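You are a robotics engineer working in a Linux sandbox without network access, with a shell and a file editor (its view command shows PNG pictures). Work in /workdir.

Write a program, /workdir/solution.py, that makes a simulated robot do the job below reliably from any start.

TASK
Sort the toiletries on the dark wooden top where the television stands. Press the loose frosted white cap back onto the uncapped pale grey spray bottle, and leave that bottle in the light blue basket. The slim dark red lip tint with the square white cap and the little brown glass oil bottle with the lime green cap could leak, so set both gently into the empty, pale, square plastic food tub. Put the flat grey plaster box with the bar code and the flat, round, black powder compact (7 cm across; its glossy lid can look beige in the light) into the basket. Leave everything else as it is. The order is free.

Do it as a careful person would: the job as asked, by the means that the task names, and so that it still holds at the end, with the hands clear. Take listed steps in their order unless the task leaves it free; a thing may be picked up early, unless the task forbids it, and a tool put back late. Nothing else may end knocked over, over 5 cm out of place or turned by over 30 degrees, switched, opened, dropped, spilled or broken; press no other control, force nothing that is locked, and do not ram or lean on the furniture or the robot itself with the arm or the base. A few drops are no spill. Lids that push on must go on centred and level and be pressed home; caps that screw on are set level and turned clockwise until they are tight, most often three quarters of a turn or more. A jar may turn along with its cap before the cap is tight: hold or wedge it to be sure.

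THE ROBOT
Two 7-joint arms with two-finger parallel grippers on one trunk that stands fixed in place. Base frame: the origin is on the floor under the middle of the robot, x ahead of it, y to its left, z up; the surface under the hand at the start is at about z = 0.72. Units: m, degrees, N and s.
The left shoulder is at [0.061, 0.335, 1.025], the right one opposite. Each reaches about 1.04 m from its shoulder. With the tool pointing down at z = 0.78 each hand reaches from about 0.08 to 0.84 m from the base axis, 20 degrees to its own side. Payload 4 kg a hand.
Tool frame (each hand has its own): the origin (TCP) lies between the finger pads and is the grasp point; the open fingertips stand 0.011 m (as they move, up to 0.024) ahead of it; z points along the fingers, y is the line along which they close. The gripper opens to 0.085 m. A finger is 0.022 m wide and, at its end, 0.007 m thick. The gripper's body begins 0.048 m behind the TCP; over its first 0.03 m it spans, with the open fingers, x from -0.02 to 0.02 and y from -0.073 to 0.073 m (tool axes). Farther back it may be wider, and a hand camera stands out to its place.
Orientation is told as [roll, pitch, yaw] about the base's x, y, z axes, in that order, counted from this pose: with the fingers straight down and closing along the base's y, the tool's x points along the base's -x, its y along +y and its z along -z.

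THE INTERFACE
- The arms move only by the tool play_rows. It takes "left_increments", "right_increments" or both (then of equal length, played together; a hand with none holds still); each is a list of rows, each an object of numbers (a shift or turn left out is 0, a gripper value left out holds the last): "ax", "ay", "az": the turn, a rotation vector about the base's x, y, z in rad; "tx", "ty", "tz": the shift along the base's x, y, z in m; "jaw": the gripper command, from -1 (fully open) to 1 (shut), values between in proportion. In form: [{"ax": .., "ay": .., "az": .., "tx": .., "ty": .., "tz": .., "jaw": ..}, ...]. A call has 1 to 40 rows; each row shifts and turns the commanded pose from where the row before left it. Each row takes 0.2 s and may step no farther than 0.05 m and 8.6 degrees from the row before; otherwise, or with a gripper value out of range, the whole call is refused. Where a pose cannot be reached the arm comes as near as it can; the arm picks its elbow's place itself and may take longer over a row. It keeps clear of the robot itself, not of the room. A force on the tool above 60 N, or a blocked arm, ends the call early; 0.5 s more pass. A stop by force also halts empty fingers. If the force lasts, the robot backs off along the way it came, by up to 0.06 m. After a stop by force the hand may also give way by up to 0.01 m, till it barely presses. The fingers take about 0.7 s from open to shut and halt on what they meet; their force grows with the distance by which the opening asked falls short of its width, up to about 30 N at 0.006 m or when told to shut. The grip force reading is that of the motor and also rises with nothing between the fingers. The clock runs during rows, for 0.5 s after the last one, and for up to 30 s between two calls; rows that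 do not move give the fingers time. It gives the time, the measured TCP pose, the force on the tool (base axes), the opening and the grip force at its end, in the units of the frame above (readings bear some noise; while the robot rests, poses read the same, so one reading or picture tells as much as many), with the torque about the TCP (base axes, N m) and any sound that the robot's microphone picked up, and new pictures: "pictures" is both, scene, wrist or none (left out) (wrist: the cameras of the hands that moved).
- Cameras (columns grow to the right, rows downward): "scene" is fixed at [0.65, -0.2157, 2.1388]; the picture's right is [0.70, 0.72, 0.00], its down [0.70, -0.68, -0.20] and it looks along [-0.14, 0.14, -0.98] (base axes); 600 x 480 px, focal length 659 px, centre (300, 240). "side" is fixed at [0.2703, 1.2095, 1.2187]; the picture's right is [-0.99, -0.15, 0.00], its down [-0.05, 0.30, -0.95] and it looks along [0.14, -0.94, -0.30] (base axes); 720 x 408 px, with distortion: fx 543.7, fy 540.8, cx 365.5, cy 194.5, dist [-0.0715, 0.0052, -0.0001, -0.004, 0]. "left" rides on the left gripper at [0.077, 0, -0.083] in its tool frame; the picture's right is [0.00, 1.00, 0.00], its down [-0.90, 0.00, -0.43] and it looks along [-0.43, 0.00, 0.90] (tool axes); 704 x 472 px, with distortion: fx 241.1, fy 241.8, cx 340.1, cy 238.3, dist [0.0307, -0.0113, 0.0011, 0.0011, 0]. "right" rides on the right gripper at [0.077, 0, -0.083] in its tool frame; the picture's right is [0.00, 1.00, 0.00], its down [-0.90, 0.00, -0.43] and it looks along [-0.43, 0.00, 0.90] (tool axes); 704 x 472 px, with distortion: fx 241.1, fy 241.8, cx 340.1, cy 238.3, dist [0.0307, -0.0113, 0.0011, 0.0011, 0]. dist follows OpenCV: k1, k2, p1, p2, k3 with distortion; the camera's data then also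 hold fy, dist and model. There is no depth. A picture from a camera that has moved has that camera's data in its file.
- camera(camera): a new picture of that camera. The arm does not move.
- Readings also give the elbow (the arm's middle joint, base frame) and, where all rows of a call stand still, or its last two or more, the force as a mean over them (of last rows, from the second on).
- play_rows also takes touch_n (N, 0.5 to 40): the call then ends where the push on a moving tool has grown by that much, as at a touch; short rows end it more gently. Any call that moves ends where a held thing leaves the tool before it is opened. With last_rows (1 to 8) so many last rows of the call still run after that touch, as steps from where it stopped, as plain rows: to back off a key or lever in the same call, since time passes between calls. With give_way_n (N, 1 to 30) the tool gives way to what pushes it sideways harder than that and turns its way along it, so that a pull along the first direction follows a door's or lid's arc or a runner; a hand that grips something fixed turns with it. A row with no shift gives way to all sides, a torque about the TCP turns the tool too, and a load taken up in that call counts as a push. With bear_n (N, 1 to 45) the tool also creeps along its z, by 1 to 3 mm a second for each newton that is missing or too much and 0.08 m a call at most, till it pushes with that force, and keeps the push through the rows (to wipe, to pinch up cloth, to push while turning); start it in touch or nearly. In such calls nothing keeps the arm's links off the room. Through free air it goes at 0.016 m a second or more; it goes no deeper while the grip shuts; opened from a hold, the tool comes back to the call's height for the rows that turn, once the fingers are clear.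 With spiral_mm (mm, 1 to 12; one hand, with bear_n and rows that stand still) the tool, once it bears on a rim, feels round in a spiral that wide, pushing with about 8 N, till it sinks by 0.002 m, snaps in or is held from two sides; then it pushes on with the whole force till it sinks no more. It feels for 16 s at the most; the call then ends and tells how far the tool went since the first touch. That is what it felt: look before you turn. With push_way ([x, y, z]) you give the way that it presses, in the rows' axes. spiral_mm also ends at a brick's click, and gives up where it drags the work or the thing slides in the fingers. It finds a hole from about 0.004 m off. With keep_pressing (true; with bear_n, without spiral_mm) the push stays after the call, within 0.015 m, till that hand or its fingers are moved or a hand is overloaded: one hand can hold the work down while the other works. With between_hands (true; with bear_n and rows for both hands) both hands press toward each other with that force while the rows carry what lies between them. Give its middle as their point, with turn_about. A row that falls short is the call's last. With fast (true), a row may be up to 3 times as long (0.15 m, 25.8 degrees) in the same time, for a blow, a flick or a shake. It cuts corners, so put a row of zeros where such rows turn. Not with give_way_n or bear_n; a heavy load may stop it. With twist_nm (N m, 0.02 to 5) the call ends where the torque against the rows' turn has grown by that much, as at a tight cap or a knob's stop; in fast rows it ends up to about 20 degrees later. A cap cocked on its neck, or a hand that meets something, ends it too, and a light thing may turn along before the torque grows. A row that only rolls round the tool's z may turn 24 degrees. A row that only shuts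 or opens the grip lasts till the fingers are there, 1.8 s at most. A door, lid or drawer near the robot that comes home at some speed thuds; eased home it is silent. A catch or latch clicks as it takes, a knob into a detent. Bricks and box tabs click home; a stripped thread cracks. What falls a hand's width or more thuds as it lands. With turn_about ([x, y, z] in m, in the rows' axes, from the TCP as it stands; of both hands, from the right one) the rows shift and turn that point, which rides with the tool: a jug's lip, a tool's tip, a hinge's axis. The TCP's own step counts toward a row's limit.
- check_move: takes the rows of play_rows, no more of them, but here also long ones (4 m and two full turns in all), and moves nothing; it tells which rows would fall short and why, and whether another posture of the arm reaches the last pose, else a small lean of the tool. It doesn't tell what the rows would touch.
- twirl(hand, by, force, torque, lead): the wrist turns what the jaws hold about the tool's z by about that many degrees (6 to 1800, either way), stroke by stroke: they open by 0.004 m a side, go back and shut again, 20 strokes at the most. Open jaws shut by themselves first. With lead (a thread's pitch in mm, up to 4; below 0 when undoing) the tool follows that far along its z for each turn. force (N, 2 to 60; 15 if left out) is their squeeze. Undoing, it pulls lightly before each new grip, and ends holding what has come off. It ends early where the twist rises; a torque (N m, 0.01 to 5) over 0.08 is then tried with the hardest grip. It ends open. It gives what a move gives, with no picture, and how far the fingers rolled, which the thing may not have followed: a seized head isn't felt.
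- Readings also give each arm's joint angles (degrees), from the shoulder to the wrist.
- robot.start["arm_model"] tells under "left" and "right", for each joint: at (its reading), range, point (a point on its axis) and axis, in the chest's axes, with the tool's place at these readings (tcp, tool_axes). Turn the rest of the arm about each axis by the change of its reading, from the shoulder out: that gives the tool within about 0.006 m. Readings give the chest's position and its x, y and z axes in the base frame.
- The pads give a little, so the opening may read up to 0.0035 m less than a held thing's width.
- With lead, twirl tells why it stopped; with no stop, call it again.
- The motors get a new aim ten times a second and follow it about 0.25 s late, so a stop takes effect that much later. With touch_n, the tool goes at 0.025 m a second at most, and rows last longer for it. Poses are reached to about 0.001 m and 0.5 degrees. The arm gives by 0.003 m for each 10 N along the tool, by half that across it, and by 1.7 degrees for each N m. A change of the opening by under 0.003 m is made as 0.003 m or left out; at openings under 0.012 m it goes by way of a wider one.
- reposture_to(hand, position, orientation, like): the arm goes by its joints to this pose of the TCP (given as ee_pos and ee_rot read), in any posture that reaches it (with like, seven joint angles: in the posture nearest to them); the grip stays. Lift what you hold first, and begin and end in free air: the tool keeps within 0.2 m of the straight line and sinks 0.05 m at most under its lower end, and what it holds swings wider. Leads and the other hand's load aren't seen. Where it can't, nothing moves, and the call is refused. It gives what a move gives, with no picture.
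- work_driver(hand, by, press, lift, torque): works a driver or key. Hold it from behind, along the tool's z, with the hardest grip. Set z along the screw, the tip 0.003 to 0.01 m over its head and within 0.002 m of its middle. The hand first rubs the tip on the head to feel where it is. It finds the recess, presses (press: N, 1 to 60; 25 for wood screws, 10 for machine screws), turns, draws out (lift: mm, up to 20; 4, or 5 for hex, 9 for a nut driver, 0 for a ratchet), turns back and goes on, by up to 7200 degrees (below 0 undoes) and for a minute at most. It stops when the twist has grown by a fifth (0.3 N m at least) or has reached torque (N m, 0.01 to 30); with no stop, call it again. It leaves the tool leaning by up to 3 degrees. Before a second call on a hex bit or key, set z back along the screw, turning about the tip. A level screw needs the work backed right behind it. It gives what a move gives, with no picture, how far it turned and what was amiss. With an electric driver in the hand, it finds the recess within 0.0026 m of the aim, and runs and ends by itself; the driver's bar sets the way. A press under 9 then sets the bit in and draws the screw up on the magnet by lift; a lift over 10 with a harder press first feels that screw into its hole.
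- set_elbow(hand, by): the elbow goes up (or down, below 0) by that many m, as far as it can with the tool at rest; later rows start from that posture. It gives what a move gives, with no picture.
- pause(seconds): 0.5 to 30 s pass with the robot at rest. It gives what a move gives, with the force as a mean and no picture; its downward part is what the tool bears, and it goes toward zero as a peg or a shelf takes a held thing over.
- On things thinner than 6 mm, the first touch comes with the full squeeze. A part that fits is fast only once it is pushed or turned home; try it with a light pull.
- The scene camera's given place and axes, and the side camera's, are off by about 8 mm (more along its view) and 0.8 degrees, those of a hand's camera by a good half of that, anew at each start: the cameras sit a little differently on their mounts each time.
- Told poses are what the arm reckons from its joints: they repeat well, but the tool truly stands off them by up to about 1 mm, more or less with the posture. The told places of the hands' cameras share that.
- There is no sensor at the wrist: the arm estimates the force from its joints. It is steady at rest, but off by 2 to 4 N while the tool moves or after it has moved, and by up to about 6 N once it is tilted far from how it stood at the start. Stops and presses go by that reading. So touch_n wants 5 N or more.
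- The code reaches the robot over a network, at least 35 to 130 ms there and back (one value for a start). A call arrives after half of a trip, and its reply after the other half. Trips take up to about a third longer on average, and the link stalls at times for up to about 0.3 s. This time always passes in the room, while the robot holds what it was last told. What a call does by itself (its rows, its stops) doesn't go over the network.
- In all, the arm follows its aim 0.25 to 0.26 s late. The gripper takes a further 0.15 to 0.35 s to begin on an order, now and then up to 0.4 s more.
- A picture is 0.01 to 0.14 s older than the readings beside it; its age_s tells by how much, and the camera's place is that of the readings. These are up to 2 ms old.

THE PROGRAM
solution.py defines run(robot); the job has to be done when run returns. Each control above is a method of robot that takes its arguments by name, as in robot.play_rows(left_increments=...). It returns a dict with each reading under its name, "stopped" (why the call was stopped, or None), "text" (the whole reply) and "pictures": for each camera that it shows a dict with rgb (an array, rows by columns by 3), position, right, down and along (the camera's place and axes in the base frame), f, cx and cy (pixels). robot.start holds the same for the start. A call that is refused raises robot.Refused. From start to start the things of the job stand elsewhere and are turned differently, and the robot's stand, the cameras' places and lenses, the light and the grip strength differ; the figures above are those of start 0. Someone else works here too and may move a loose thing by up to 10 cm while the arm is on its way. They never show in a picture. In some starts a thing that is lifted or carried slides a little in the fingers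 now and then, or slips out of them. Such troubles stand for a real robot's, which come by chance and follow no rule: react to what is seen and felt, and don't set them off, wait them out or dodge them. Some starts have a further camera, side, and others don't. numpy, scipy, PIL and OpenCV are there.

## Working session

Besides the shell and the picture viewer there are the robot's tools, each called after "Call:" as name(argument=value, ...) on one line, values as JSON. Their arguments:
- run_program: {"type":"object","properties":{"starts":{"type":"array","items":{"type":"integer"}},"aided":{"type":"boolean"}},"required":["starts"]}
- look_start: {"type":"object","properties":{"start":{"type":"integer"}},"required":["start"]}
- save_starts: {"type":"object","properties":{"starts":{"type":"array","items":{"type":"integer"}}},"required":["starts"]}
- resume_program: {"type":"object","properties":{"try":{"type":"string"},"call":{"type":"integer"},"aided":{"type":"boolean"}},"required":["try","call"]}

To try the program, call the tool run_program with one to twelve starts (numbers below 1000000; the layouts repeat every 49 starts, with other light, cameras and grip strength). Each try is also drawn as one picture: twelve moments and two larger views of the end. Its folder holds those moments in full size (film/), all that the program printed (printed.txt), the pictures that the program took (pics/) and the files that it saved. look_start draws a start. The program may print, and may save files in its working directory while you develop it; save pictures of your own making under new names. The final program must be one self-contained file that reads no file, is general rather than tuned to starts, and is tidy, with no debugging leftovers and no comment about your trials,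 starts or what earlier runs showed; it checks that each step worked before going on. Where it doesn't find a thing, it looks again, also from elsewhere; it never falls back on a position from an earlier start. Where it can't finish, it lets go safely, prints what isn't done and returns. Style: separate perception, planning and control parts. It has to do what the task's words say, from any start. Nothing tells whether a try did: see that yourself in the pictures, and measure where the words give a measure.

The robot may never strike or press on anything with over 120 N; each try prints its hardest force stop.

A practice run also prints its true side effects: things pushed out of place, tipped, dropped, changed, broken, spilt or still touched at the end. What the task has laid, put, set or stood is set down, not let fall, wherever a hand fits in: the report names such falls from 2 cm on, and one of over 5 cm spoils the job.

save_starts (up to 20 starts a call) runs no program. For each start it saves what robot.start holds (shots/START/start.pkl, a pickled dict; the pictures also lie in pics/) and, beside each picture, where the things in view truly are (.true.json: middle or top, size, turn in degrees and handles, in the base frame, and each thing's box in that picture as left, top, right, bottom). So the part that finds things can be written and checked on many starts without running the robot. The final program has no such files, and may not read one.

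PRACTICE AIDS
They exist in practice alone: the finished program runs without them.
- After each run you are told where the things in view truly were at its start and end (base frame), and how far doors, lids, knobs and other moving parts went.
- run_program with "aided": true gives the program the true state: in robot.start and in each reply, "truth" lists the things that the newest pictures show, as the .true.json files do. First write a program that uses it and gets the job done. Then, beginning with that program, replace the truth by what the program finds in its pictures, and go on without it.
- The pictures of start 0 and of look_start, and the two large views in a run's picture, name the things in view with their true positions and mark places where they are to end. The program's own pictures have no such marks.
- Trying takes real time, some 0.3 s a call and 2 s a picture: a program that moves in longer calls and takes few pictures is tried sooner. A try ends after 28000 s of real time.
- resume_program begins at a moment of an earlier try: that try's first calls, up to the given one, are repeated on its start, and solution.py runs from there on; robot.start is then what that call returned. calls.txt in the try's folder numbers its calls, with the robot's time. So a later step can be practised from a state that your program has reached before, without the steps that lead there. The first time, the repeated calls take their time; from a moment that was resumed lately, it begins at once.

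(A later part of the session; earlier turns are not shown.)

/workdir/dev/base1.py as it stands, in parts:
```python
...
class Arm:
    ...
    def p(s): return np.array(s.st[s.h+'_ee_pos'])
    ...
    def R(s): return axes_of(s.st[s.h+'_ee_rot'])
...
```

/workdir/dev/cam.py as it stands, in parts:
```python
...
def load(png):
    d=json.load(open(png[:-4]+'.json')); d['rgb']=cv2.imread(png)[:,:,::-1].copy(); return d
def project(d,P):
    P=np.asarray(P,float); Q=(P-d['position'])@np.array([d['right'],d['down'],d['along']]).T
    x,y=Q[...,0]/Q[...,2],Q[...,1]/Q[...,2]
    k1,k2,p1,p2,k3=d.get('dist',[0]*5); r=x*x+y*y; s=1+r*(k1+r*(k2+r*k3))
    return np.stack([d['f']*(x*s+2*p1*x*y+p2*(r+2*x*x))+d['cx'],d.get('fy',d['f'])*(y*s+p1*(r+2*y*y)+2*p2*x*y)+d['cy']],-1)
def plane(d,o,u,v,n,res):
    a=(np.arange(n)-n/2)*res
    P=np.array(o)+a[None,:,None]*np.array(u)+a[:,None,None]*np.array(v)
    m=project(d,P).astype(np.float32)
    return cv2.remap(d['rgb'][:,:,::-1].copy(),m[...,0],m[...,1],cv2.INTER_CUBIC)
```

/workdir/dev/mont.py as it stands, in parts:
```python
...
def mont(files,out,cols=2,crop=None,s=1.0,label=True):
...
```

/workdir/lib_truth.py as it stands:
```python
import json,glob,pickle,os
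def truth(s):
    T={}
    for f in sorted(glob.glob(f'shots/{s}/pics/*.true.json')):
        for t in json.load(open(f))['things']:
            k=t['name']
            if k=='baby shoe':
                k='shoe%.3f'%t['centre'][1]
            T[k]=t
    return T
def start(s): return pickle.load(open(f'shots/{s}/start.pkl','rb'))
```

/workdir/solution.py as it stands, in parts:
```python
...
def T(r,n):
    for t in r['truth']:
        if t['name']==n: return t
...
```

Call:
run_program(starts=[0,20,11], aided=true)

```text
start 0: the program ran to its end; ended at 41 s after 15 calls; force stops 0; side effects: none; picture: runs/011_start0/film.png
truly, at the start (base frame, m): face mist bottle middle [0.48, -0.199, 0.779], turned 30.0 degrees; lip tint middle [0.433, -0.029, 0.757], turned -65.0 degrees; food box middle [0.574, 0.371, 0.745], turned 168.0 degrees; hair oil bottle middle [0.56, 0.12, 0.755], turned -90.0 degrees; powder compact middle [0.475, 0.087, 0.725], turned -103.0 degrees; plastic basket middle [0.46, -0.117, 0.774], turned -103.0 degrees; plaster box middle [0.422, -0.412, 0.729], turned -40.0 degrees; face mist bottle button middle [0.48, -0.199, 0.848], slid to -0.0 (shut 0.0, open 0.005); television middle [0.676, -0.265, 0.925], turned -90.0 degrees; body scrub tube middle [0.438, -0.18, 0.782], turned -171.0 degrees; day cream tube middle [0.406, -0.153, 0.78], turned 161.0 degrees; baby shoe middle [0.482, -0.12, 0.774]; face wash tube middle [0.412, -0.12, 0.782], turned 140.0 degrees; face mist bottle cap middle [0.52, -0.29, 0.738], turned -90.0 degrees; baby shoe middle [0.491, -0.062, 0.774]; lip tint cap middle [0.433, -0.029, 0.803], turned -65.0 degrees
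truly, at the end (base frame, m): face mist bottle middle [0.498, -0.169, 0.779], turned 37.0 degrees; food box middle [0.574, 0.371, 0.745], turned 168.0 degrees; hair oil bottle middle [0.56, 0.12, 0.755], turned -90.0 degrees; powder compact middle [0.475, 0.087, 0.725], turned -103.0 degrees; plastic basket middle [0.469, -0.09, 0.774], turned -96.0 degrees; plaster box middle [0.422, -0.412, 0.729], turned -40.0 degrees; pill box lid middle [0.451, -0.376, 0.732], turned to -0.0 degrees (shut 0.0, open 105.0); pill box middle [0.451, -0.376, 0.724], turned -112.0 degrees; battery pack middle [0.508, -0.442, 0.728], turned -86.0 degrees; paper slip middle [0.456, -0.316, 0.72], its own corners [[0.428, -0.274, 0.72], [0.434, -0.362, 0.72], [0.484, -0.358, 0.72], [0.478, -0.27, 0.72]], 100% lying open; eraser middle [0.538, -0.385, 0.724], turned -85.0 degrees; hair pin middle [0.556, -0.455, 0.723], turned -94.0 degrees; clear pin tray middle [0.563, -0.453, 0.726], turned -88.0 degrees; face mist bottle cap middle [0.52, -0.29, 0.738], turned -90.0 degrees; finger ring middle [0.558, -0.493, 0.723], turned -90.0 degrees; hair pin middle [0.57, -0.435, 0.723], turned -84.0 degrees
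truly, parts that move: face mist bottle button slides from 0 (shut) to 5 (open) mm: -0 at the start, -0 to -0 on the way, -0 at the end; pill box lid turns from 0 (shut) to 105 (open) degrees: -0 at the start, -0 to -0 on the way, -0 at the end; floss box lid turns from 0 (shut) to 105 (open) degrees: -0 at the start, -0 to -0 on the way, -0 at the end
right 17 17
[-18, 7, -7, 126, 20, 39, -65] [-19, 39, 64] [0.4, -0.3, -0.2] 
[-32, 10, -22, 123, 7, 33, -7] [0, 33, 0] [0.3, 0.1, -0.4] 
[-94, 25, -79, 140, -9, 15, 63] [62, 34, -119] [-0.6, -0.3, 0.3] 
[69, 18, 47, 130, 39, 19, -86] [-61, 31, 109] [-0.3, 0.2, 0.0] 
[32, 1, 9, 132, -1, 31, 2] [0, 31, 0] [-0.1, -0.4, -0.9] 
[12, 19, -6, 110, -13, 42, 56] [16, 42, -58] [0.2, 0.8, 0.0] 
[108, 27, 62, 126, -3, 17, -43] [-59, 31, 104] [-0.1, -0.0, -0.3] 
[-33, 28, -32, 135, -51, -4, 80] [102, 12, -129] [0.5, -0.1, -0.9] 
[52, 32, 47, 130, -66, 15, 37] [-58, 13, 85] [-0.2, -0.0, 0.4] 
   X ['right hand out of reach, approached as far as the arm can: row 3 (row 3: joint 4 at its end (1 is at the shoulder); short by 0.011 m and 0.0 degrees)']
SHORT

start 20: the program ran to its end; ended at 83 s after 42 calls; force stops 0; side effects: none; picture: runs/011_start20/film.png
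truly, at the start (base frame, m): face mist bottle middle [0.623, -0.056, 0.779], turned -15.0 degrees; lip tint middle [0.71, 0.098, 0.757], turned -110.0 degrees; food box middle [0.914, 0.25, 0.745], turned 17.0 degrees; hair oil bottle middle [0.905, 0.113, 0.755], turned -135.0 degrees; powder compact middle [0.805, 0.147, 0.725], turned -81.0 degrees; plastic basket middle [0.667, 0.016, 0.774], turned -148.0 degrees; plaster box middle [0.432, -0.165, 0.729], turned -85.0 degrees; face mist bottle button middle [0.623, -0.056, 0.848], slid to -0.0 (shut 0.0, open 0.005); television middle [0.715, -0.241, 0.925], turned -135.0 degrees; pill box lid middle [0.477, -0.16, 0.732], turned to -0.0 degrees (shut 0.0, open 105.0); pill box middle [0.478, -0.16, 0.724], turned -157.0 degrees; body scrub tube middle [0.607, -0.012, 0.782], turned 144.0 degrees; paper slip middle [0.523, -0.122, 0.72], its own corners [[0.533, -0.072, 0.72], [0.476, -0.138, 0.72], [0.513, -0.171, 0.72], [0.571, -0.105, 0.72]], 100% lying open; face mist bottle cap middle [0.587, -0.148, 0.738], turned -135.0 degrees; battery pack middle [0.471, -0.248, 0.728], turned -131.0 degrees; day cream tube middle [0.603, 0.029, 0.78], turned 116.0 degrees
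truly, at the end (base frame, m): face mist bottle middle [0.623, -0.056, 0.779], turned -15.0 degrees; lip tint middle [0.71, 0.098, 0.757], turned -110.0 degrees; food box middle [0.914, 0.25, 0.745], turned 17.0 degrees; hair oil bottle middle [0.905, 0.113, 0.755], turned -135.0 degrees; powder compact middle [0.805, 0.147, 0.725], turned -81.0 degrees; plastic basket middle [0.667, 0.016, 0.774], turned -148.0 degrees; plaster box middle [0.432, -0.165, 0.729], turned -85.0 degrees; battery pack middle [0.471, -0.248, 0.728], turned -131.0 degrees; coat button middle [0.445, -0.333, 0.722], turned -135.0 degrees; pill box lid middle [0.477, -0.16, 0.732], turned to -0.0 degrees (shut 0.0, open 105.0); earbud case lid middle [0.455, -0.389, 0.738], turned to -0.0 degrees (shut 0.0, open 105.0); balm jar lid middle [0.502, -0.358, 0.744], turned -135.0 degrees; finger ring middle [0.471, -0.319, 0.723], turned -135.0 degrees; hair pin middle [0.496, -0.291, 0.723], turned -139.0 degrees; pill box middle [0.478, -0.16, 0.724], turned -157.0 degrees; television middle [0.715, -0.241, 0.925], turned -135.0 degrees
truly, parts that move: face mist bottle button slides from 0 (shut) to 5 (open) mm: -0 at the start, -0 to -0 on the way, -0 at the end; pill box lid turns from 0 (shut) to 105 (open) degrees: -0 at the start, -0 to -0 on the way, -0 at the end; earbud case lid turns from 0 (shut) to 105 (open) degrees: -0 at the start, -0 to -0 on the way, -0 at the end; floss box lid turns from 0 (shut) to 105 (open) degrees: -0 at the start, -0 to -0 on the way, -0 at the end; powder compact lid turns from 0 (shut) to 110 (open) degrees: -0 at the start, -0 to -0 on the way, -0 at the end; television power button slides from 0 (shut) to 2 (open) mm: -0 at the start, -0 to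 -0 on the way, -0 at the end
right 10 10
[23, 0, -19, 134, 20, 39, -69] [-20, 39, 70] [0.3, 0.1, -0.4] 
[-12, 10, -31, 124, 11, 33, -11] [0, 32, 0] [1.1, -1.1, -0.5] 
[-32, 31, -58, 121, 7, 17, 42] [58, 31, -103] [1.3, -0.5, 0.0] 
[64, 32, 37, 106, 12, 24, -56] [-49, 34, 88] [0.2, -0.1, -0.6] 
[-4, 33, -24, 116, 15, 13, 14] [39, 16, -64] [0.3, -0.5, -0.2] 
[37, 36, 14, 107, 4, 19, -30] [-29, 21, 53] [0.2, -0.5, -0.4] 
[-8, 25, -27, 142, -4, -3, 35] [107, 12, -138] [0.2, -0.9, 0.1] 
[48, 27, 17, 136, -43, -6, 16] [-110, 13, 138] [1.1, -0.6, -0.1] 
[40, 30, 27, 100, -39, 39, 58] [18, 34, -40] [1.0, 0.2, 0.4] 
[62, 42, 50, 90, -35, 43, 3] [-15, 38, 37] [0.5, 0.1, 0.2] 
left 19 17
[22, 30, -14, 91, 11, 44, -9] [0, 44, 0] [0.4, -0.6, -1.0] 
[35, 46, 2, 60, 10, 63, -45] [11, 63, -46] [0.4, -0.6, -0.8] 
[-16, 45, -39, 84, 6, 33, 40] [-39, 39, 74] [0.4, -0.1, 0.2] 
[13, 46, -5, 70, 7, 31, -5] [0, 31, 0] [0.7, -0.5, -0.4] 
[17, 53, 10, 46, 1, 70, -40] [11, 70, -44] [0.0, -0.1, -0.3] 
[-2, 64, -12, 33, -2, 53, 24] [-15, 53, 28] [0.4, 0.4, 0.5] 
[-2, 60, 0, 41, 0, 46, 0] [0, 46, 0] [-0.2, 0.7, -0.2] 
[38, 39, 8, 81, 6, 40, -29] [14, 41, -35] [0.5, 0.9, -0.3] 
[12, 46, -16, 70, 4, 45, 22] [-13, 46, 33] [0.8, 0.2, -0.2] 
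[32, 38, 10, 87, 5, 36, -28] [16, 37, -37] [1.0, 0.3, -0.3] 
[4, 45, -16, 75, 3, 42, 22] [-14, 42, 34] [0.5, -0.1, -0.6] 
[20, 61, 7, 45, 4, 54, -26] [11, 55, -29] [0.1, 0.1, -0.4] 
[5, 69, -12, 31, 1, 54, 21] [-12, 54, 26] [0.4, 0.1, -0.7] 
[12, 63, 7, 43, 3, 54, -26] [11, 55, -29] [-0.2, 0.3, -0.6] 
[-2, 72, -11, 27, 0, 56, 22] [-12, 55, 25] [0.9, 1.1, -0.4] 
[22, 50, 7, 73, 6, 38, -28] [15, 39, -35] [0.2, 0.8, -1.1] 
[0, 58, -17, 57, 7, 46, 21] [-13, 46, 32] [0.3, 0.9, -0.4]

start 11: the program ran to its end; ended at 43 s after 13 calls; force stops 0; side effects: none; picture: runs/011_start11/film.png
truly, at the start (base frame, m): face mist bottle middle [0.481, 0.401, 0.779], turned 30.0 degrees; lip tint middle [0.433, 0.571, 0.757], turned -65.0 degrees; food box middle [0.57, 0.879, 0.745], turned -58.0 degrees; hair oil bottle middle [0.56, 0.72, 0.755], turned -90.0 degrees; powder compact middle [0.448, 0.711, 0.725], turned 154.0 degrees; plastic basket middle [0.461, 0.483, 0.774], turned -103.0 degrees; plaster box middle [0.423, 0.188, 0.729], turned -40.0 degrees; face mist bottle button middle [0.481, 0.401, 0.848], slid to -0.0 (shut 0.0, open 0.005); day cream tube middle [0.406, 0.447, 0.78], turned 161.0 degrees; lip tint cap middle [0.433, 0.571, 0.803], turned -65.0 degrees; face wash tube middle [0.413, 0.48, 0.782], turned 140.0 degrees; battery pack middle [0.508, 0.158, 0.728], turned -86.0 degrees; body scrub tube middle [0.438, 0.42, 0.782], turned -171.0 degrees; coat button middle [0.55, 0.079, 0.722], turned -90.0 degrees; earbud case lid middle [0.597, 0.046, 0.738], turned to -0.0 degrees (shut 0.0, open 105.0); finger ring middle [0.559, 0.107, 0.723], turned -90.0 degrees
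truly, at the end (base frame, m): face mist bottle middle [0.481, 0.401, 0.779], turned 30.0 degrees; lip tint middle [0.433, 0.571, 0.757], turned -65.0 degrees; food box middle [0.57, 0.879, 0.745], turned -58.0 degrees; hair oil bottle middle [0.56, 0.72, 0.755], turned -90.0 degrees; powder compact middle [0.448, 0.711, 0.725], turned 154.0 degrees; plastic basket middle [0.461, 0.483, 0.774], turned -103.0 degrees; plaster box middle [0.423, 0.188, 0.729], turned -40.0 degrees; lip tint cap middle [0.433, 0.571, 0.803], turned -65.0 degrees; lid middle [0.56, 0.72, 0.787], turned -90.0 degrees; baby shoe middle [0.491, 0.538, 0.774]; powder compact lid middle [0.448, 0.711, 0.735], turned to -0.0 degrees (shut 0.0, open 110.0); cotton pad box middle [0.593, 0.601, 0.775], turned -90.0 degrees; soap box middle [0.484, 0.537, 0.74], turned -13.0 degrees; baby shoe middle [0.482, 0.48, 0.774]; face wash tube middle [0.413, 0.48, 0.782], turned 140.0 degrees; television power button middle [0.631, 0.67, 0.759], slid to -0.0 (shut 0.0, open 0.002)
truly, parts that move: face mist bottle button slides from 0 (shut) to 5 (open) mm: -0 at the start, -0 to -0 on the way, -0 at the end; earbud case lid turns from 0 (shut) to 105 (open) degrees: -0 at the start, -0 to -0 on the way, -0 at the end; pill box lid turns from 0 (shut) to 105 (open) degrees: -0 at the start, -0 to -0 on the way, -0 at the end; floss box lid turns from 0 (shut) to 105 (open) degrees: -0 at the start, -0 to -0 on the way, -0 at the end; powder compact lid turns from 0 (shut) to 110 (open) degrees: -0 at the start, -0 to -0 on the way, -0 at the end; television power button slides from 0 (shut) to 2 (open) mm: -0 at the start, -0 to -0 on the way, -0 at the end
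right 0 0
left 29 29
[18, 11, -2, 121, -17, 40, 61] [-18, 40, 62] [-0.1, -0.9, -0.2] 
[29, 11, 11, 121, -4, 33, 4] [0, 33, 0] [0.2, -0.9, -0.3] 
[102, 14, 74, 142, 42, 20, -92] [63, 33, -118] [-0.3, -0.4, -0.4] 
[-63, 22, -50, 129, -32, 18, 81] [-61, 31, 109] [-0.1, -0.9, -0.1] 
[-41, 0, -25, 134, -1, 31, 1] [0, 31, 0] [-0.2, -0.3, -0.8] 
[-17, 16, -8, 114, 20, 42, -62] [17, 41, -59] [0.5, -0.2, -0.5] 
[-108, 31, -69, 128, 19, 16, 31] [-61, 31, 109] [0.7, -0.6, 0.1] 
   X ['left hand out of reach, approached as far as the arm can: row 1 (row 1: joint 6, 7 at its end (1 is at the shoulder); short by 0.001 m and 4.0 degrees)']
SHORT
```

```bash
cd /workdir; cat > dev/calib_try.py <<'E'
import sys,glob,time,json,cv2,numpy as np
from scipy.spatial.transform import Rotation as Rot
from scipy.optimize import least_squares
sys.path.insert(0,'.')
from dev.cam import *
d=sys.argv[1]; hand=sys.argv[2]
V=[load(f) for f in sorted(glob.glob(d+f'/pics/*_{hand}.png'))]
mask=np.full((472,704),255,np.uint8)
cv2.fillPoly(mask,[np.array([(0,330),(150,330),(215,262),(262,262),(262,385),(418,385),(418,262),(465,262),(530,330),(704,330),(704,472),(0,472)])],0)
sift=cv2.SIFT_create(1500,contrastThreshold=0.015)
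t=time.time()
for v in V:
    g=cv2.cvtColor(v['rgb'],cv2.COLOR_RGB2GRAY); g=(255*(g/255.)**0.7).astype(np.uint8)
    k,de=sift.detectAndCompute(g,mask)
    K=np.array([[v['f'],0,v['cx']],[0,v['fy'],v['cy']],[0,0,1]])
    uv=np.array([p.pt for p in k])-0.25+float(sys.argv[3]) if len(sys.argv)>3 else np.array([p.pt for p in k])-0.25
    xy=cv2.undistortPoints(uv[:,None],K,np.array(v['dist'],float))[:,0]
    v['ray']=np.c_[xy,np.ones(len(xy))]; v['ray']/=np.linalg.norm(v['ray'],axis=1,keepdims=True)
    v['de']=np.sqrt(de/de.sum(1,keepdims=True)).astype(np.float32); v['R']=np.array([v['right'],v['down'],v['along']]).T; v['C']=np.array(v['position'])
print([len(v['ray']) for v in V],time.time()-t)
M=[]
for i,a in enumerate(V):
    for j,b in enumerate(V[:i]):
        if not 0.03<np.linalg.norm(a['C']-b['C'])<0.22: continue
        s=a['de']@b['de'].T; o=np.argsort(-s,1)[:,:2]; r=np.arange(len(s))
        ok=(np.sqrt((1-s[r,o[:,0]])/(1-s[r,o[:,1]]))<0.75)&(s.argmax(0)[o[:,0]]==r)
        for k in r[ok]: M.append((i,j,*a['ray'][k],*b['ray'][o[k,0]]))
M=np.array(M); I,J=M[:,0].astype(int),M[:,1].astype(int); Rs=np.array([v['R'] for v in V]); Cs=np.array([v['C'] for v in V])
def res(x,sel):
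    Q=Rot.from_rotvec(x[3:6]).as_matrix(); R=Rs@Q; C=Cs+Rs@x[:3]
    a=np.einsum('nij,nj->ni',R[I[sel]],M[sel,2:5]); b=np.einsum('nij,nj->ni',R[J[sel]],M[sel,5:8]); t=C[I[sel]]-C[J[sel]]
    na,nb=np.cross(t,a),np.cross(t,b)
    return 241*np.sum(na*b,1)/np.sqrt((na**2).sum(1)+(nb**2).sum(1))
sel=np.abs(res(np.zeros(6),slice(None)))<10
print(len(M),sel.sum(),np.median(np.abs(res(np.zeros(6),sel))),time.time()-t)
def fit(sel):
    x=np.zeros(6)
    for sc in (2,0.4): x=least_squares(res,x,args=(sel,),loss='cauchy',f_scale=sc,x_scale=1e-3).x
    return x
x=fit(sel); print('mm',np.round(x[:3]*1000,2),'deg',np.round(np.degrees(x[3:]),3),np.median(np.abs(res(x,sel))))
h=len(V)//2
for s2 in (sel&(I<h),sel&(J>=h),sel&(I%2==0)&(J%2==0),sel&(I%2==1)&(J%2==1)):
    x=fit(s2); print(s2.sum(),'mm',np.round(x[:3]*1000,2),'deg',np.round(np.degrees(x[3:]),3),np.median(np.abs(res(x,s2))))
E
python3 dev/calib_try.py runs/011_start20 left; python3 dev/calib_try.py runs/011_start20 right;python3 dev/calib_try.py runs/004_start0 right; python3 dev/calib_try.py runs/011_start0 right
```

```text
[683, 984, 709, 1016, 507, 389, 598, 532, 886, 908, 655, 711, 456, 450, 286, 358, 501, 519] 0.9199457168579102
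2426 1909 0.7424201976356282 1.2693772315979004
mm [-2.34  0.7   4.39] deg [-0.072 -0.401 -0.145] 0.24241714811865486
432 mm [-2.47  1.    4.3 ] deg [-0.011 -0.395 -0.175] 0.24357408237012823
451 mm [-2.82  0.44  8.96] deg [-0.137 -0.34  -0.133] 0.21689348757894197
368 mm [-1.46  0.13  5.58] deg [-0.014 -0.464 -0.152] 0.21041507557811254
499 mm [-1.48  1.25  4.53] deg [-0.032 -0.526 -0.107] 0.18846300368197177
[638, 649, 538, 657, 864, 461, 920, 518, 771, 731, 800] 0.5833015441894531
2873 2668 1.4081929681218357 0.7775671482086182
mm [-2.56  5.14 -5.13] deg [-0.013 -0.302  0.464] 0.17964268226703012
581 mm [-1.97  5.41 -4.55] deg [ 0.015 -0.392  0.502] 0.16061044632813848
760 mm [ -2.9    6.07 -19.13] deg [ 0.044 -0.338  0.44 ] 0.18505622010020958
479 mm [-2.06  4.24 -6.23] deg [-0.215 -0.351  0.382] 0.20572755672193854
627 mm [-2.64  5.34 -5.17] deg [-0.    -0.328  0.491] 0.12129564435401526
[781, 815, 883, 1020, 712, 813, 689, 582, 1000, 744, 539] 0.5673847198486328
2074 1871 0.36954747162584006 0.8100697994232178
mm [ 0.94  3.32 -0.55] deg [-0.437  0.055 -0.009] 0.19101174970768903
788 mm [53.43  2.29 -0.36] deg [-0.477  0.207 -0.084] 0.17954481141474815
368 mm [0.29 3.59 0.38] deg [-0.373  0.061  0.033] 0.21370345740877766
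391 mm [ 0.66  4.22 -1.95] deg [-0.456  0.075  0.056] 0.19848564923451115
369 mm [0.43 2.66 0.89] deg [-0.498 -0.024  0.082] 0.199679918469659
[781, 369, 566, 744, 562, 857, 645, 750, 753, 638, 492] 0.5413897037506104
2825 2675 0.9691630883595672 0.6943264007568359
mm [0.66 1.96 0.93] deg [-0.548  0.278  0.133] 0.31021949055031156
745 mm [0.8  3.37 0.27] deg [-0.383  0.298 -0.176] 0.1795544024064857
630 mm [0.36 4.06 3.46] deg [0.216 0.174 0.258] 0.15718529277892102
754 mm [-0.19  2.35  0.96] deg [-0.559  0.363  0.282] 0.27298607141428316
427 mm [-0.23  3.01  1.73] deg [-0.16   0.406  0.002] 0.13534495283240036
```

```bash
cd /workdir; cat > /tmp/f.py <<'E'
import glob,sys
sys.path.insert(0,'.')
from dev.cam import *; from dev.mont import *
from scipy.spatial.transform import Rotation as Rot
ims=[]
for d,h,x in (('011_start20','left',[-2.34,0.7,4.39,-0.072,-0.401,-0.145]),('011_start20','right',[-2.56,5.14,-5.13,-0.013,-0.302,0.464])):
    V=[load(f) for f in sorted(glob.glob(f'runs/{d}/pics/*_{h}.png'))]
    m=np.percentile(np.array([v['rgb'] for v in V]),90,axis=0); m=(255*(m/255)**0.6).astype(np.uint8)
    s=4; im=cv2.resize(m[255:395,150:540,::-1],None,fx=s,fy=s,interpolation=cv2.INTER_CUBIC)
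    a=np.arcsin(0.4305); R=np.array([[0,1,0],[-np.cos(a),0,-np.sin(a)],[-np.sin(a),0,np.cos(a)]]).T
    C=np.array([0.077,0,-0.083])+R@np.array(x[:3])/1000; R=R@Rot.from_rotvec(np.radians(x[3:])).as_matrix()
    c=dict(V[0]); c.update(position=C,right=R[:,0],down=R[:,1],along=R[:,2])
    for sg in(1,-1):
        P=np.array([[0.011,0.050,-0.0265],[0.011,0.050,0.011],[0.011,0.0426,0.011],[-0.011,0.0426,0.011],[-0.011,0.0426,-0.0265]])*[1,sg,1]
        uv=(project(c,P)-[150,255]+0.5)*s-0.5
        cv2.polylines(im,[(uv*16).astype(np.int32)],False,(0,0,255),1,cv2.LINE_AA,4)
    ims.append(im)
mont(ims,'pics/m1.png',1)
E
python3 /tmp/f.py
```

```text
(no output)
```

View /workdir/pics/m1.png

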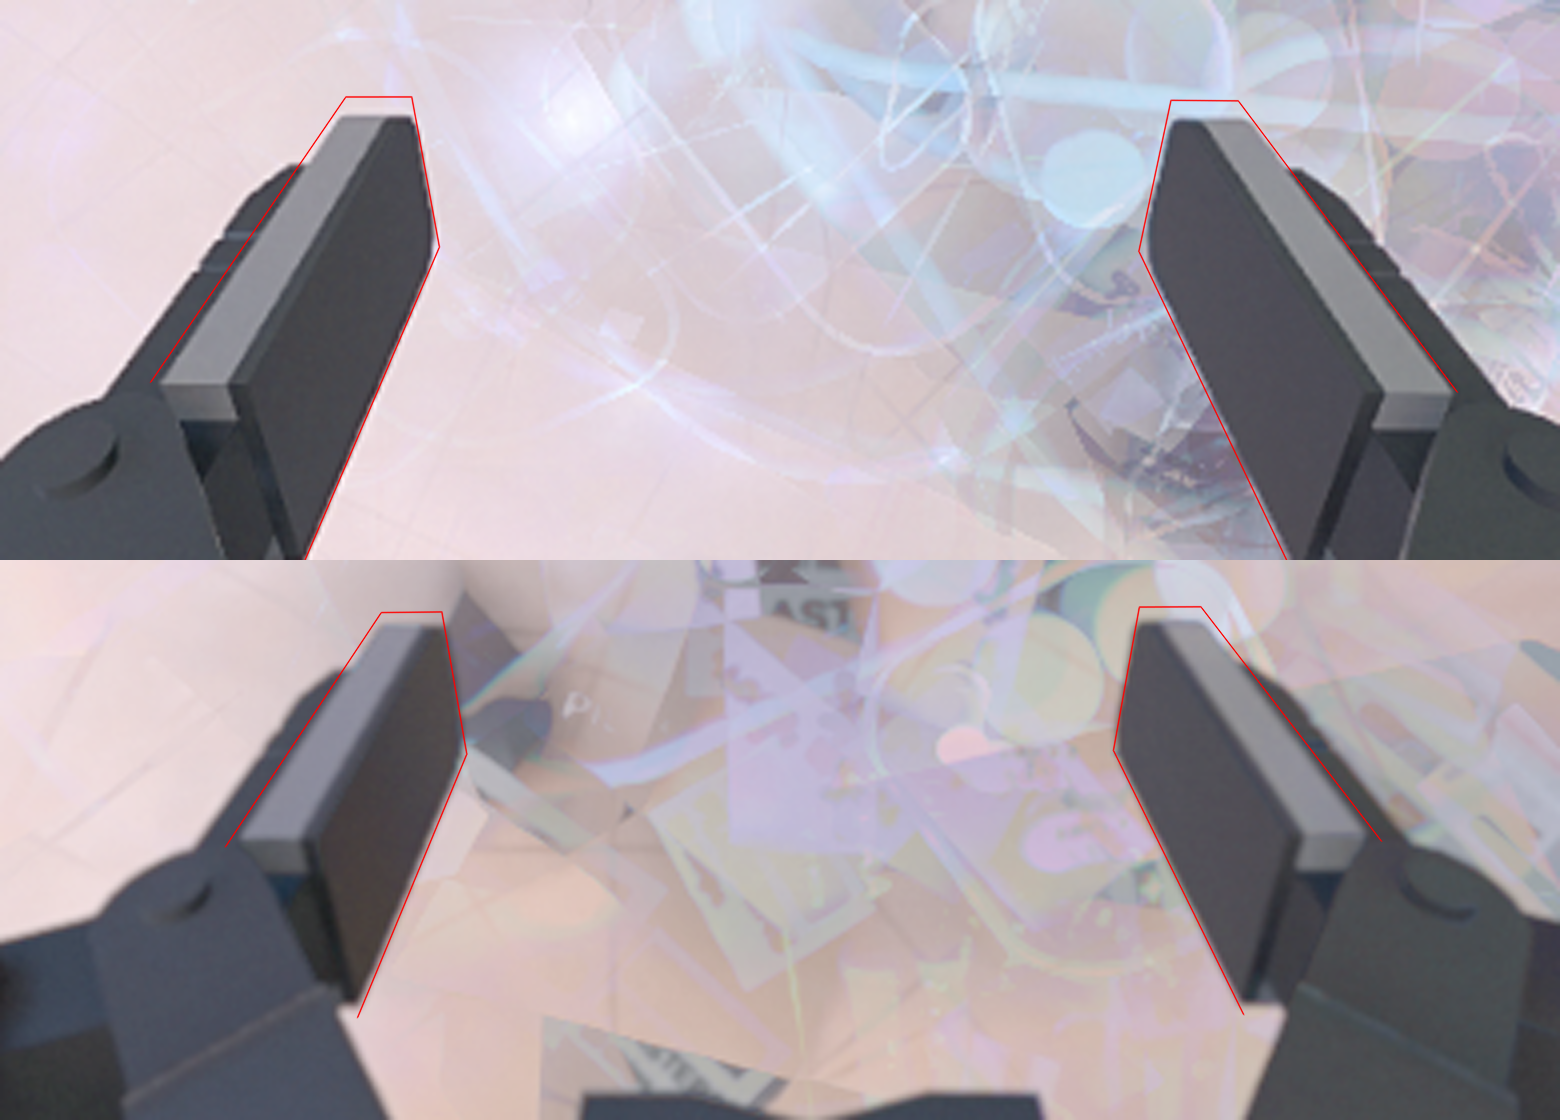

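```bash
cd /workdir; cat > dev/stereo_try.py <<'E'
import glob,sys,time
sys.path.insert(0,'.')
from dev.cam import *; from dev.mont import *
from scipy.spatial.transform import Rotation as Rot
from scipy import ndimage as ndi
V=[]
for d,h,x in (('011_start20','left',[-2.34,0.7,4.39,-0.072,-0.401,-0.145]),('011_start20','right',[-2.56,5.14,-5.13,-0.013,-0.302,0.464])):
    for f in sorted(glob.glob(f'runs/{d}/pics/*_{h}.png')):
        v=load(f); R=np.array([v['right'],v['down'],v['along']]).T
        v['position']=v['position']+R@np.array(x[:3])/1000; R=R@Rot.from_rotvec(np.radians(x[3:])).as_matrix()
        v['right'],v['down'],v['along']=R.T; v['R']=R; v['h']=h; V.append(v)
mask=np.full((472,704),255,np.uint8)
cv2.fillPoly(mask,[np.array([(0,330),(150,330),(215,262),(275,262),(275,385),(410,385),(410,262),(465,262),(530,330),(704,330),(704,472),(0,472)])],0)
F,N=241.,520
def rect(v,Q,cx):
    K=np.array([[v['f'],0,v['cx']],[0,v['fy'],v['cy']],[0,0,1]])
    m=cv2.initUndistortRectifyMap(K,np.array(v['dist'],float),Q.T@v['R'],np.array([[F,0,cx],[0,F,N/2],[0,0,1]]),(N+160,N),cv2.CV_32FC1)
    im=(255*(cv2.GaussianBlur(v['rgb'],(0,0),0.6)/255.)**0.6).astype(np.uint8)
    return cv2.remap(im,*m,cv2.INTER_LINEAR),cv2.remap(mask,*m,cv2.INTER_NEAREST)>0
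def pair(a,b):
    t=b['position']-a['position']; B=np.linalg.norm(t); x=t/B; z=np.array([0,0,-1.]); z=z-x*(x@z); z/=np.linalg.norm(z); Q=np.c_[x,np.cross(z,x),z]
    h=(a['position'][2]+b['position'][2])/2
    lo=int(F*B/(h-0.62)*0.85); hi=F*B/(h-0.88); n=int(np.clip((hi-lo)//16+1,3,10))*16
    (A,ma),(Bm,mb)=rect(a,Q,N/2+160-lo/2),rect(b,Q,N/2+160+lo/2)
    d=cv2.StereoSGBM_create(0,n,5,P1=8*3*25,P2=32*3*25,disp12MaxDiff=1,uniquenessRatio=12,speckleWindowSize=40,speckleRange=1,preFilterCap=31,mode=cv2.STEREO_SGBM_MODE_HH).compute(A,Bm)/16.
    g=cv2.cvtColor(A,cv2.COLOR_RGB2GRAY).astype(np.float32); tex=cv2.blur(np.abs(cv2.Sobel(g,cv2.CV_32F,1,0))/8,(3,3))
    r,c=np.nonzero((d>0)&ma&(tex>1.5)); dd=d[r,c]; c2=np.clip(np.round(c-dd).astype(int),0,None)
    ok=mb[r,c2]&(np.abs(cv2.blur(A,(3,3))[r,c].astype(int)-cv2.blur(Bm,(3,3))[r,c2]).max(1)<45); r,c,dd=r[ok],c[ok],dd[ok]
    Z=F*B/(dd+lo)
    return a['position']+(np.c_[(c-(N/2+160-lo/2))/F,(r-N/2)/F,np.ones(len(r))]*Z[:,None])@Q.T
t=time.time(); clouds=[]
for i,a in enumerate(V):
    for j,b in enumerate(V[:i]):
        d=a['position']-b['position']
        if 0.03<np.linalg.norm(d)<0.125 and abs(d[2])<0.55*np.linalg.norm(d): clouds.append(pair(a,b))
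print(len(clouds),time.time()-t)
ang=np.radians(45); Rw=np.array([[np.cos(ang),-np.sin(ang),0],[np.sin(ang),np.cos(ang),0],[0,0,1]])
res=0.003; o=np.array([0.3,-0.6,0.70]); sh=(170,400,80); votes=np.zeros(sh,np.uint8); own=np.zeros(sh,bool)
for P in clouds:
    P=(P-[0.667,0.016,0])@Rw.T+[0.46,-0.117,0]
    k=((P-o)/res).astype(int); k=k[((k>=0)&(k<sh)).all(1)]
    g=np.zeros(sh,np.uint8); g[tuple(k.T)]=1; own|=g>0; votes+=ndi.maximum_filter(g,(2,2,3))
ims=[]
for need in(2,4):
    occ=own&(votes>=need); H=np.where(occ.any(2),o[2]+res*(sh[2]-0.5-occ[:,:,::-1].argmax(2)),0)
    im=cv2.applyColorMap(np.clip((H-0.71)/0.16*255,0,255).astype(np.uint8),cv2.COLORMAP_TURBO); im[H==0]=0; ims.append(cv2.resize(im,None,fx=3.5,fy=3.5,interpolation=cv2.INTER_NEAREST)[:500])
mont(ims,'pics/m1.png',1)
E
python3 dev/stereo_try.py
```

```text
47 7.921868324279785
```

View /workdir/pics/m1.png

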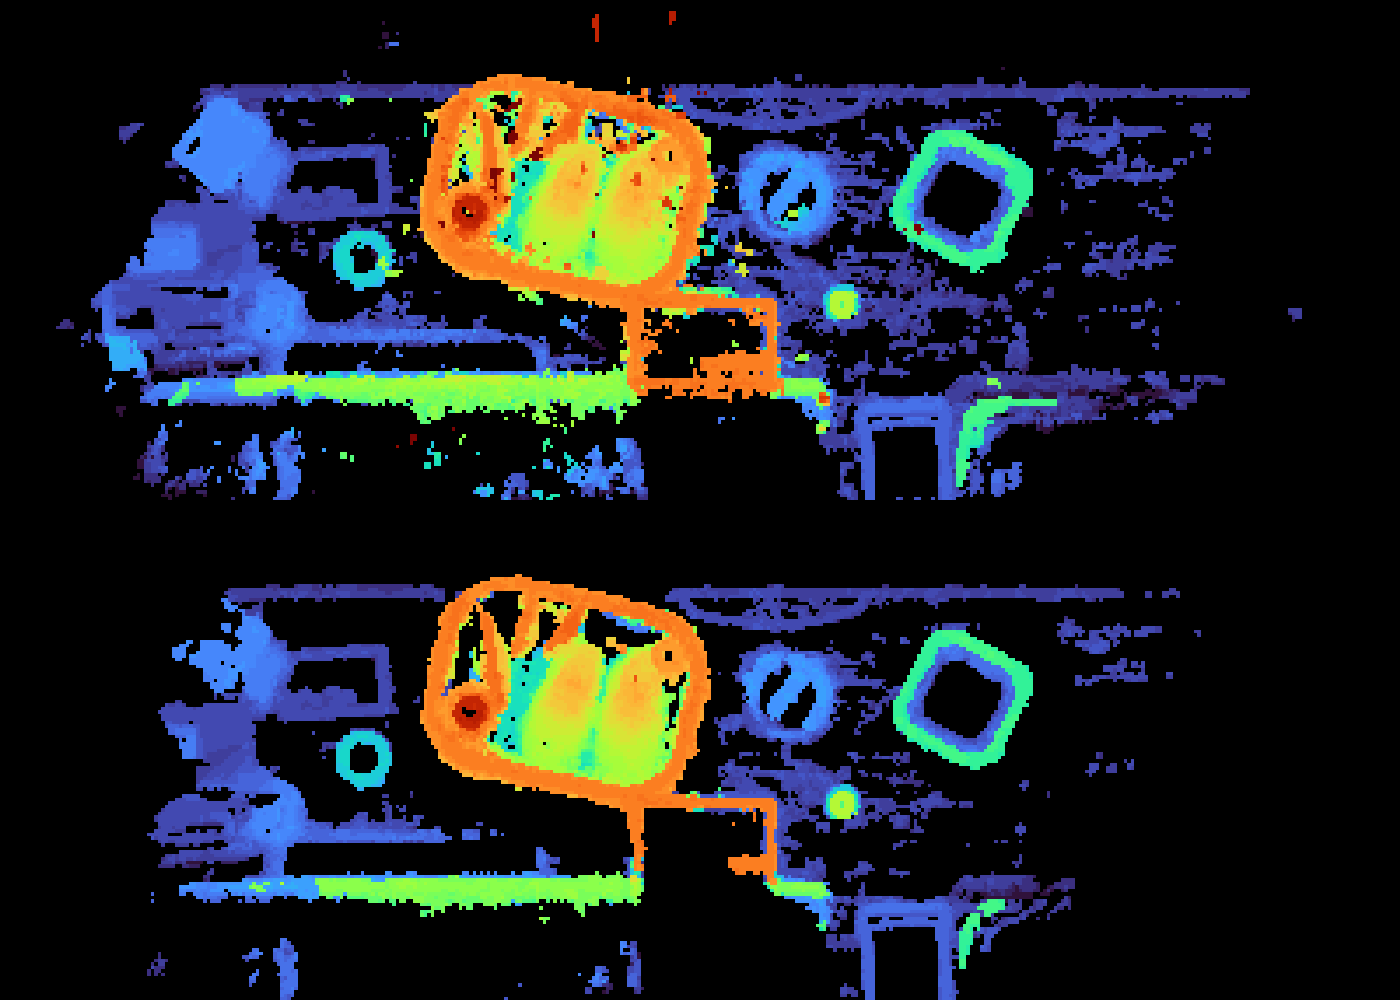

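```bash
cd /workdir; cat > /tmp/f.py <<'E'
import sys; sys.path.insert(0,'.')
from lib_truth import *; from dev.cam import *; from dev.mont import *
ims=[]
for s in [1,7,8,13,16,19,24,27,31,35,38,41,44,46,47,48]:
    st=start(s); b=truth(s)['plastic basket']; a=np.radians(b['yaw']+103); n=np.array([np.cos(a),np.sin(a),0]); e=np.array([-n[1],n[0],0])
    o=np.r_[b['centre'][:2],0.735]+n*0.05+e*0.04
    d=st['pictures']['left' if s in(27,) else 'right']; im=plane(d,o,e,n,460,0.002)[140:320]
    d=st['pictures']['left']; im2=plane(d,o+e*0.1,e,n,460,0.002)[140:320]
    ims.append(np.hstack([im[:,:240],im2[:,190:]]) if s!=27 else np.hstack([im[:,:240],im[:,190:]]))
mont(ims,'pics/m1.png',4,s=0.9)
E
python3 /tmp/f.py
```

```text
(no output)
```

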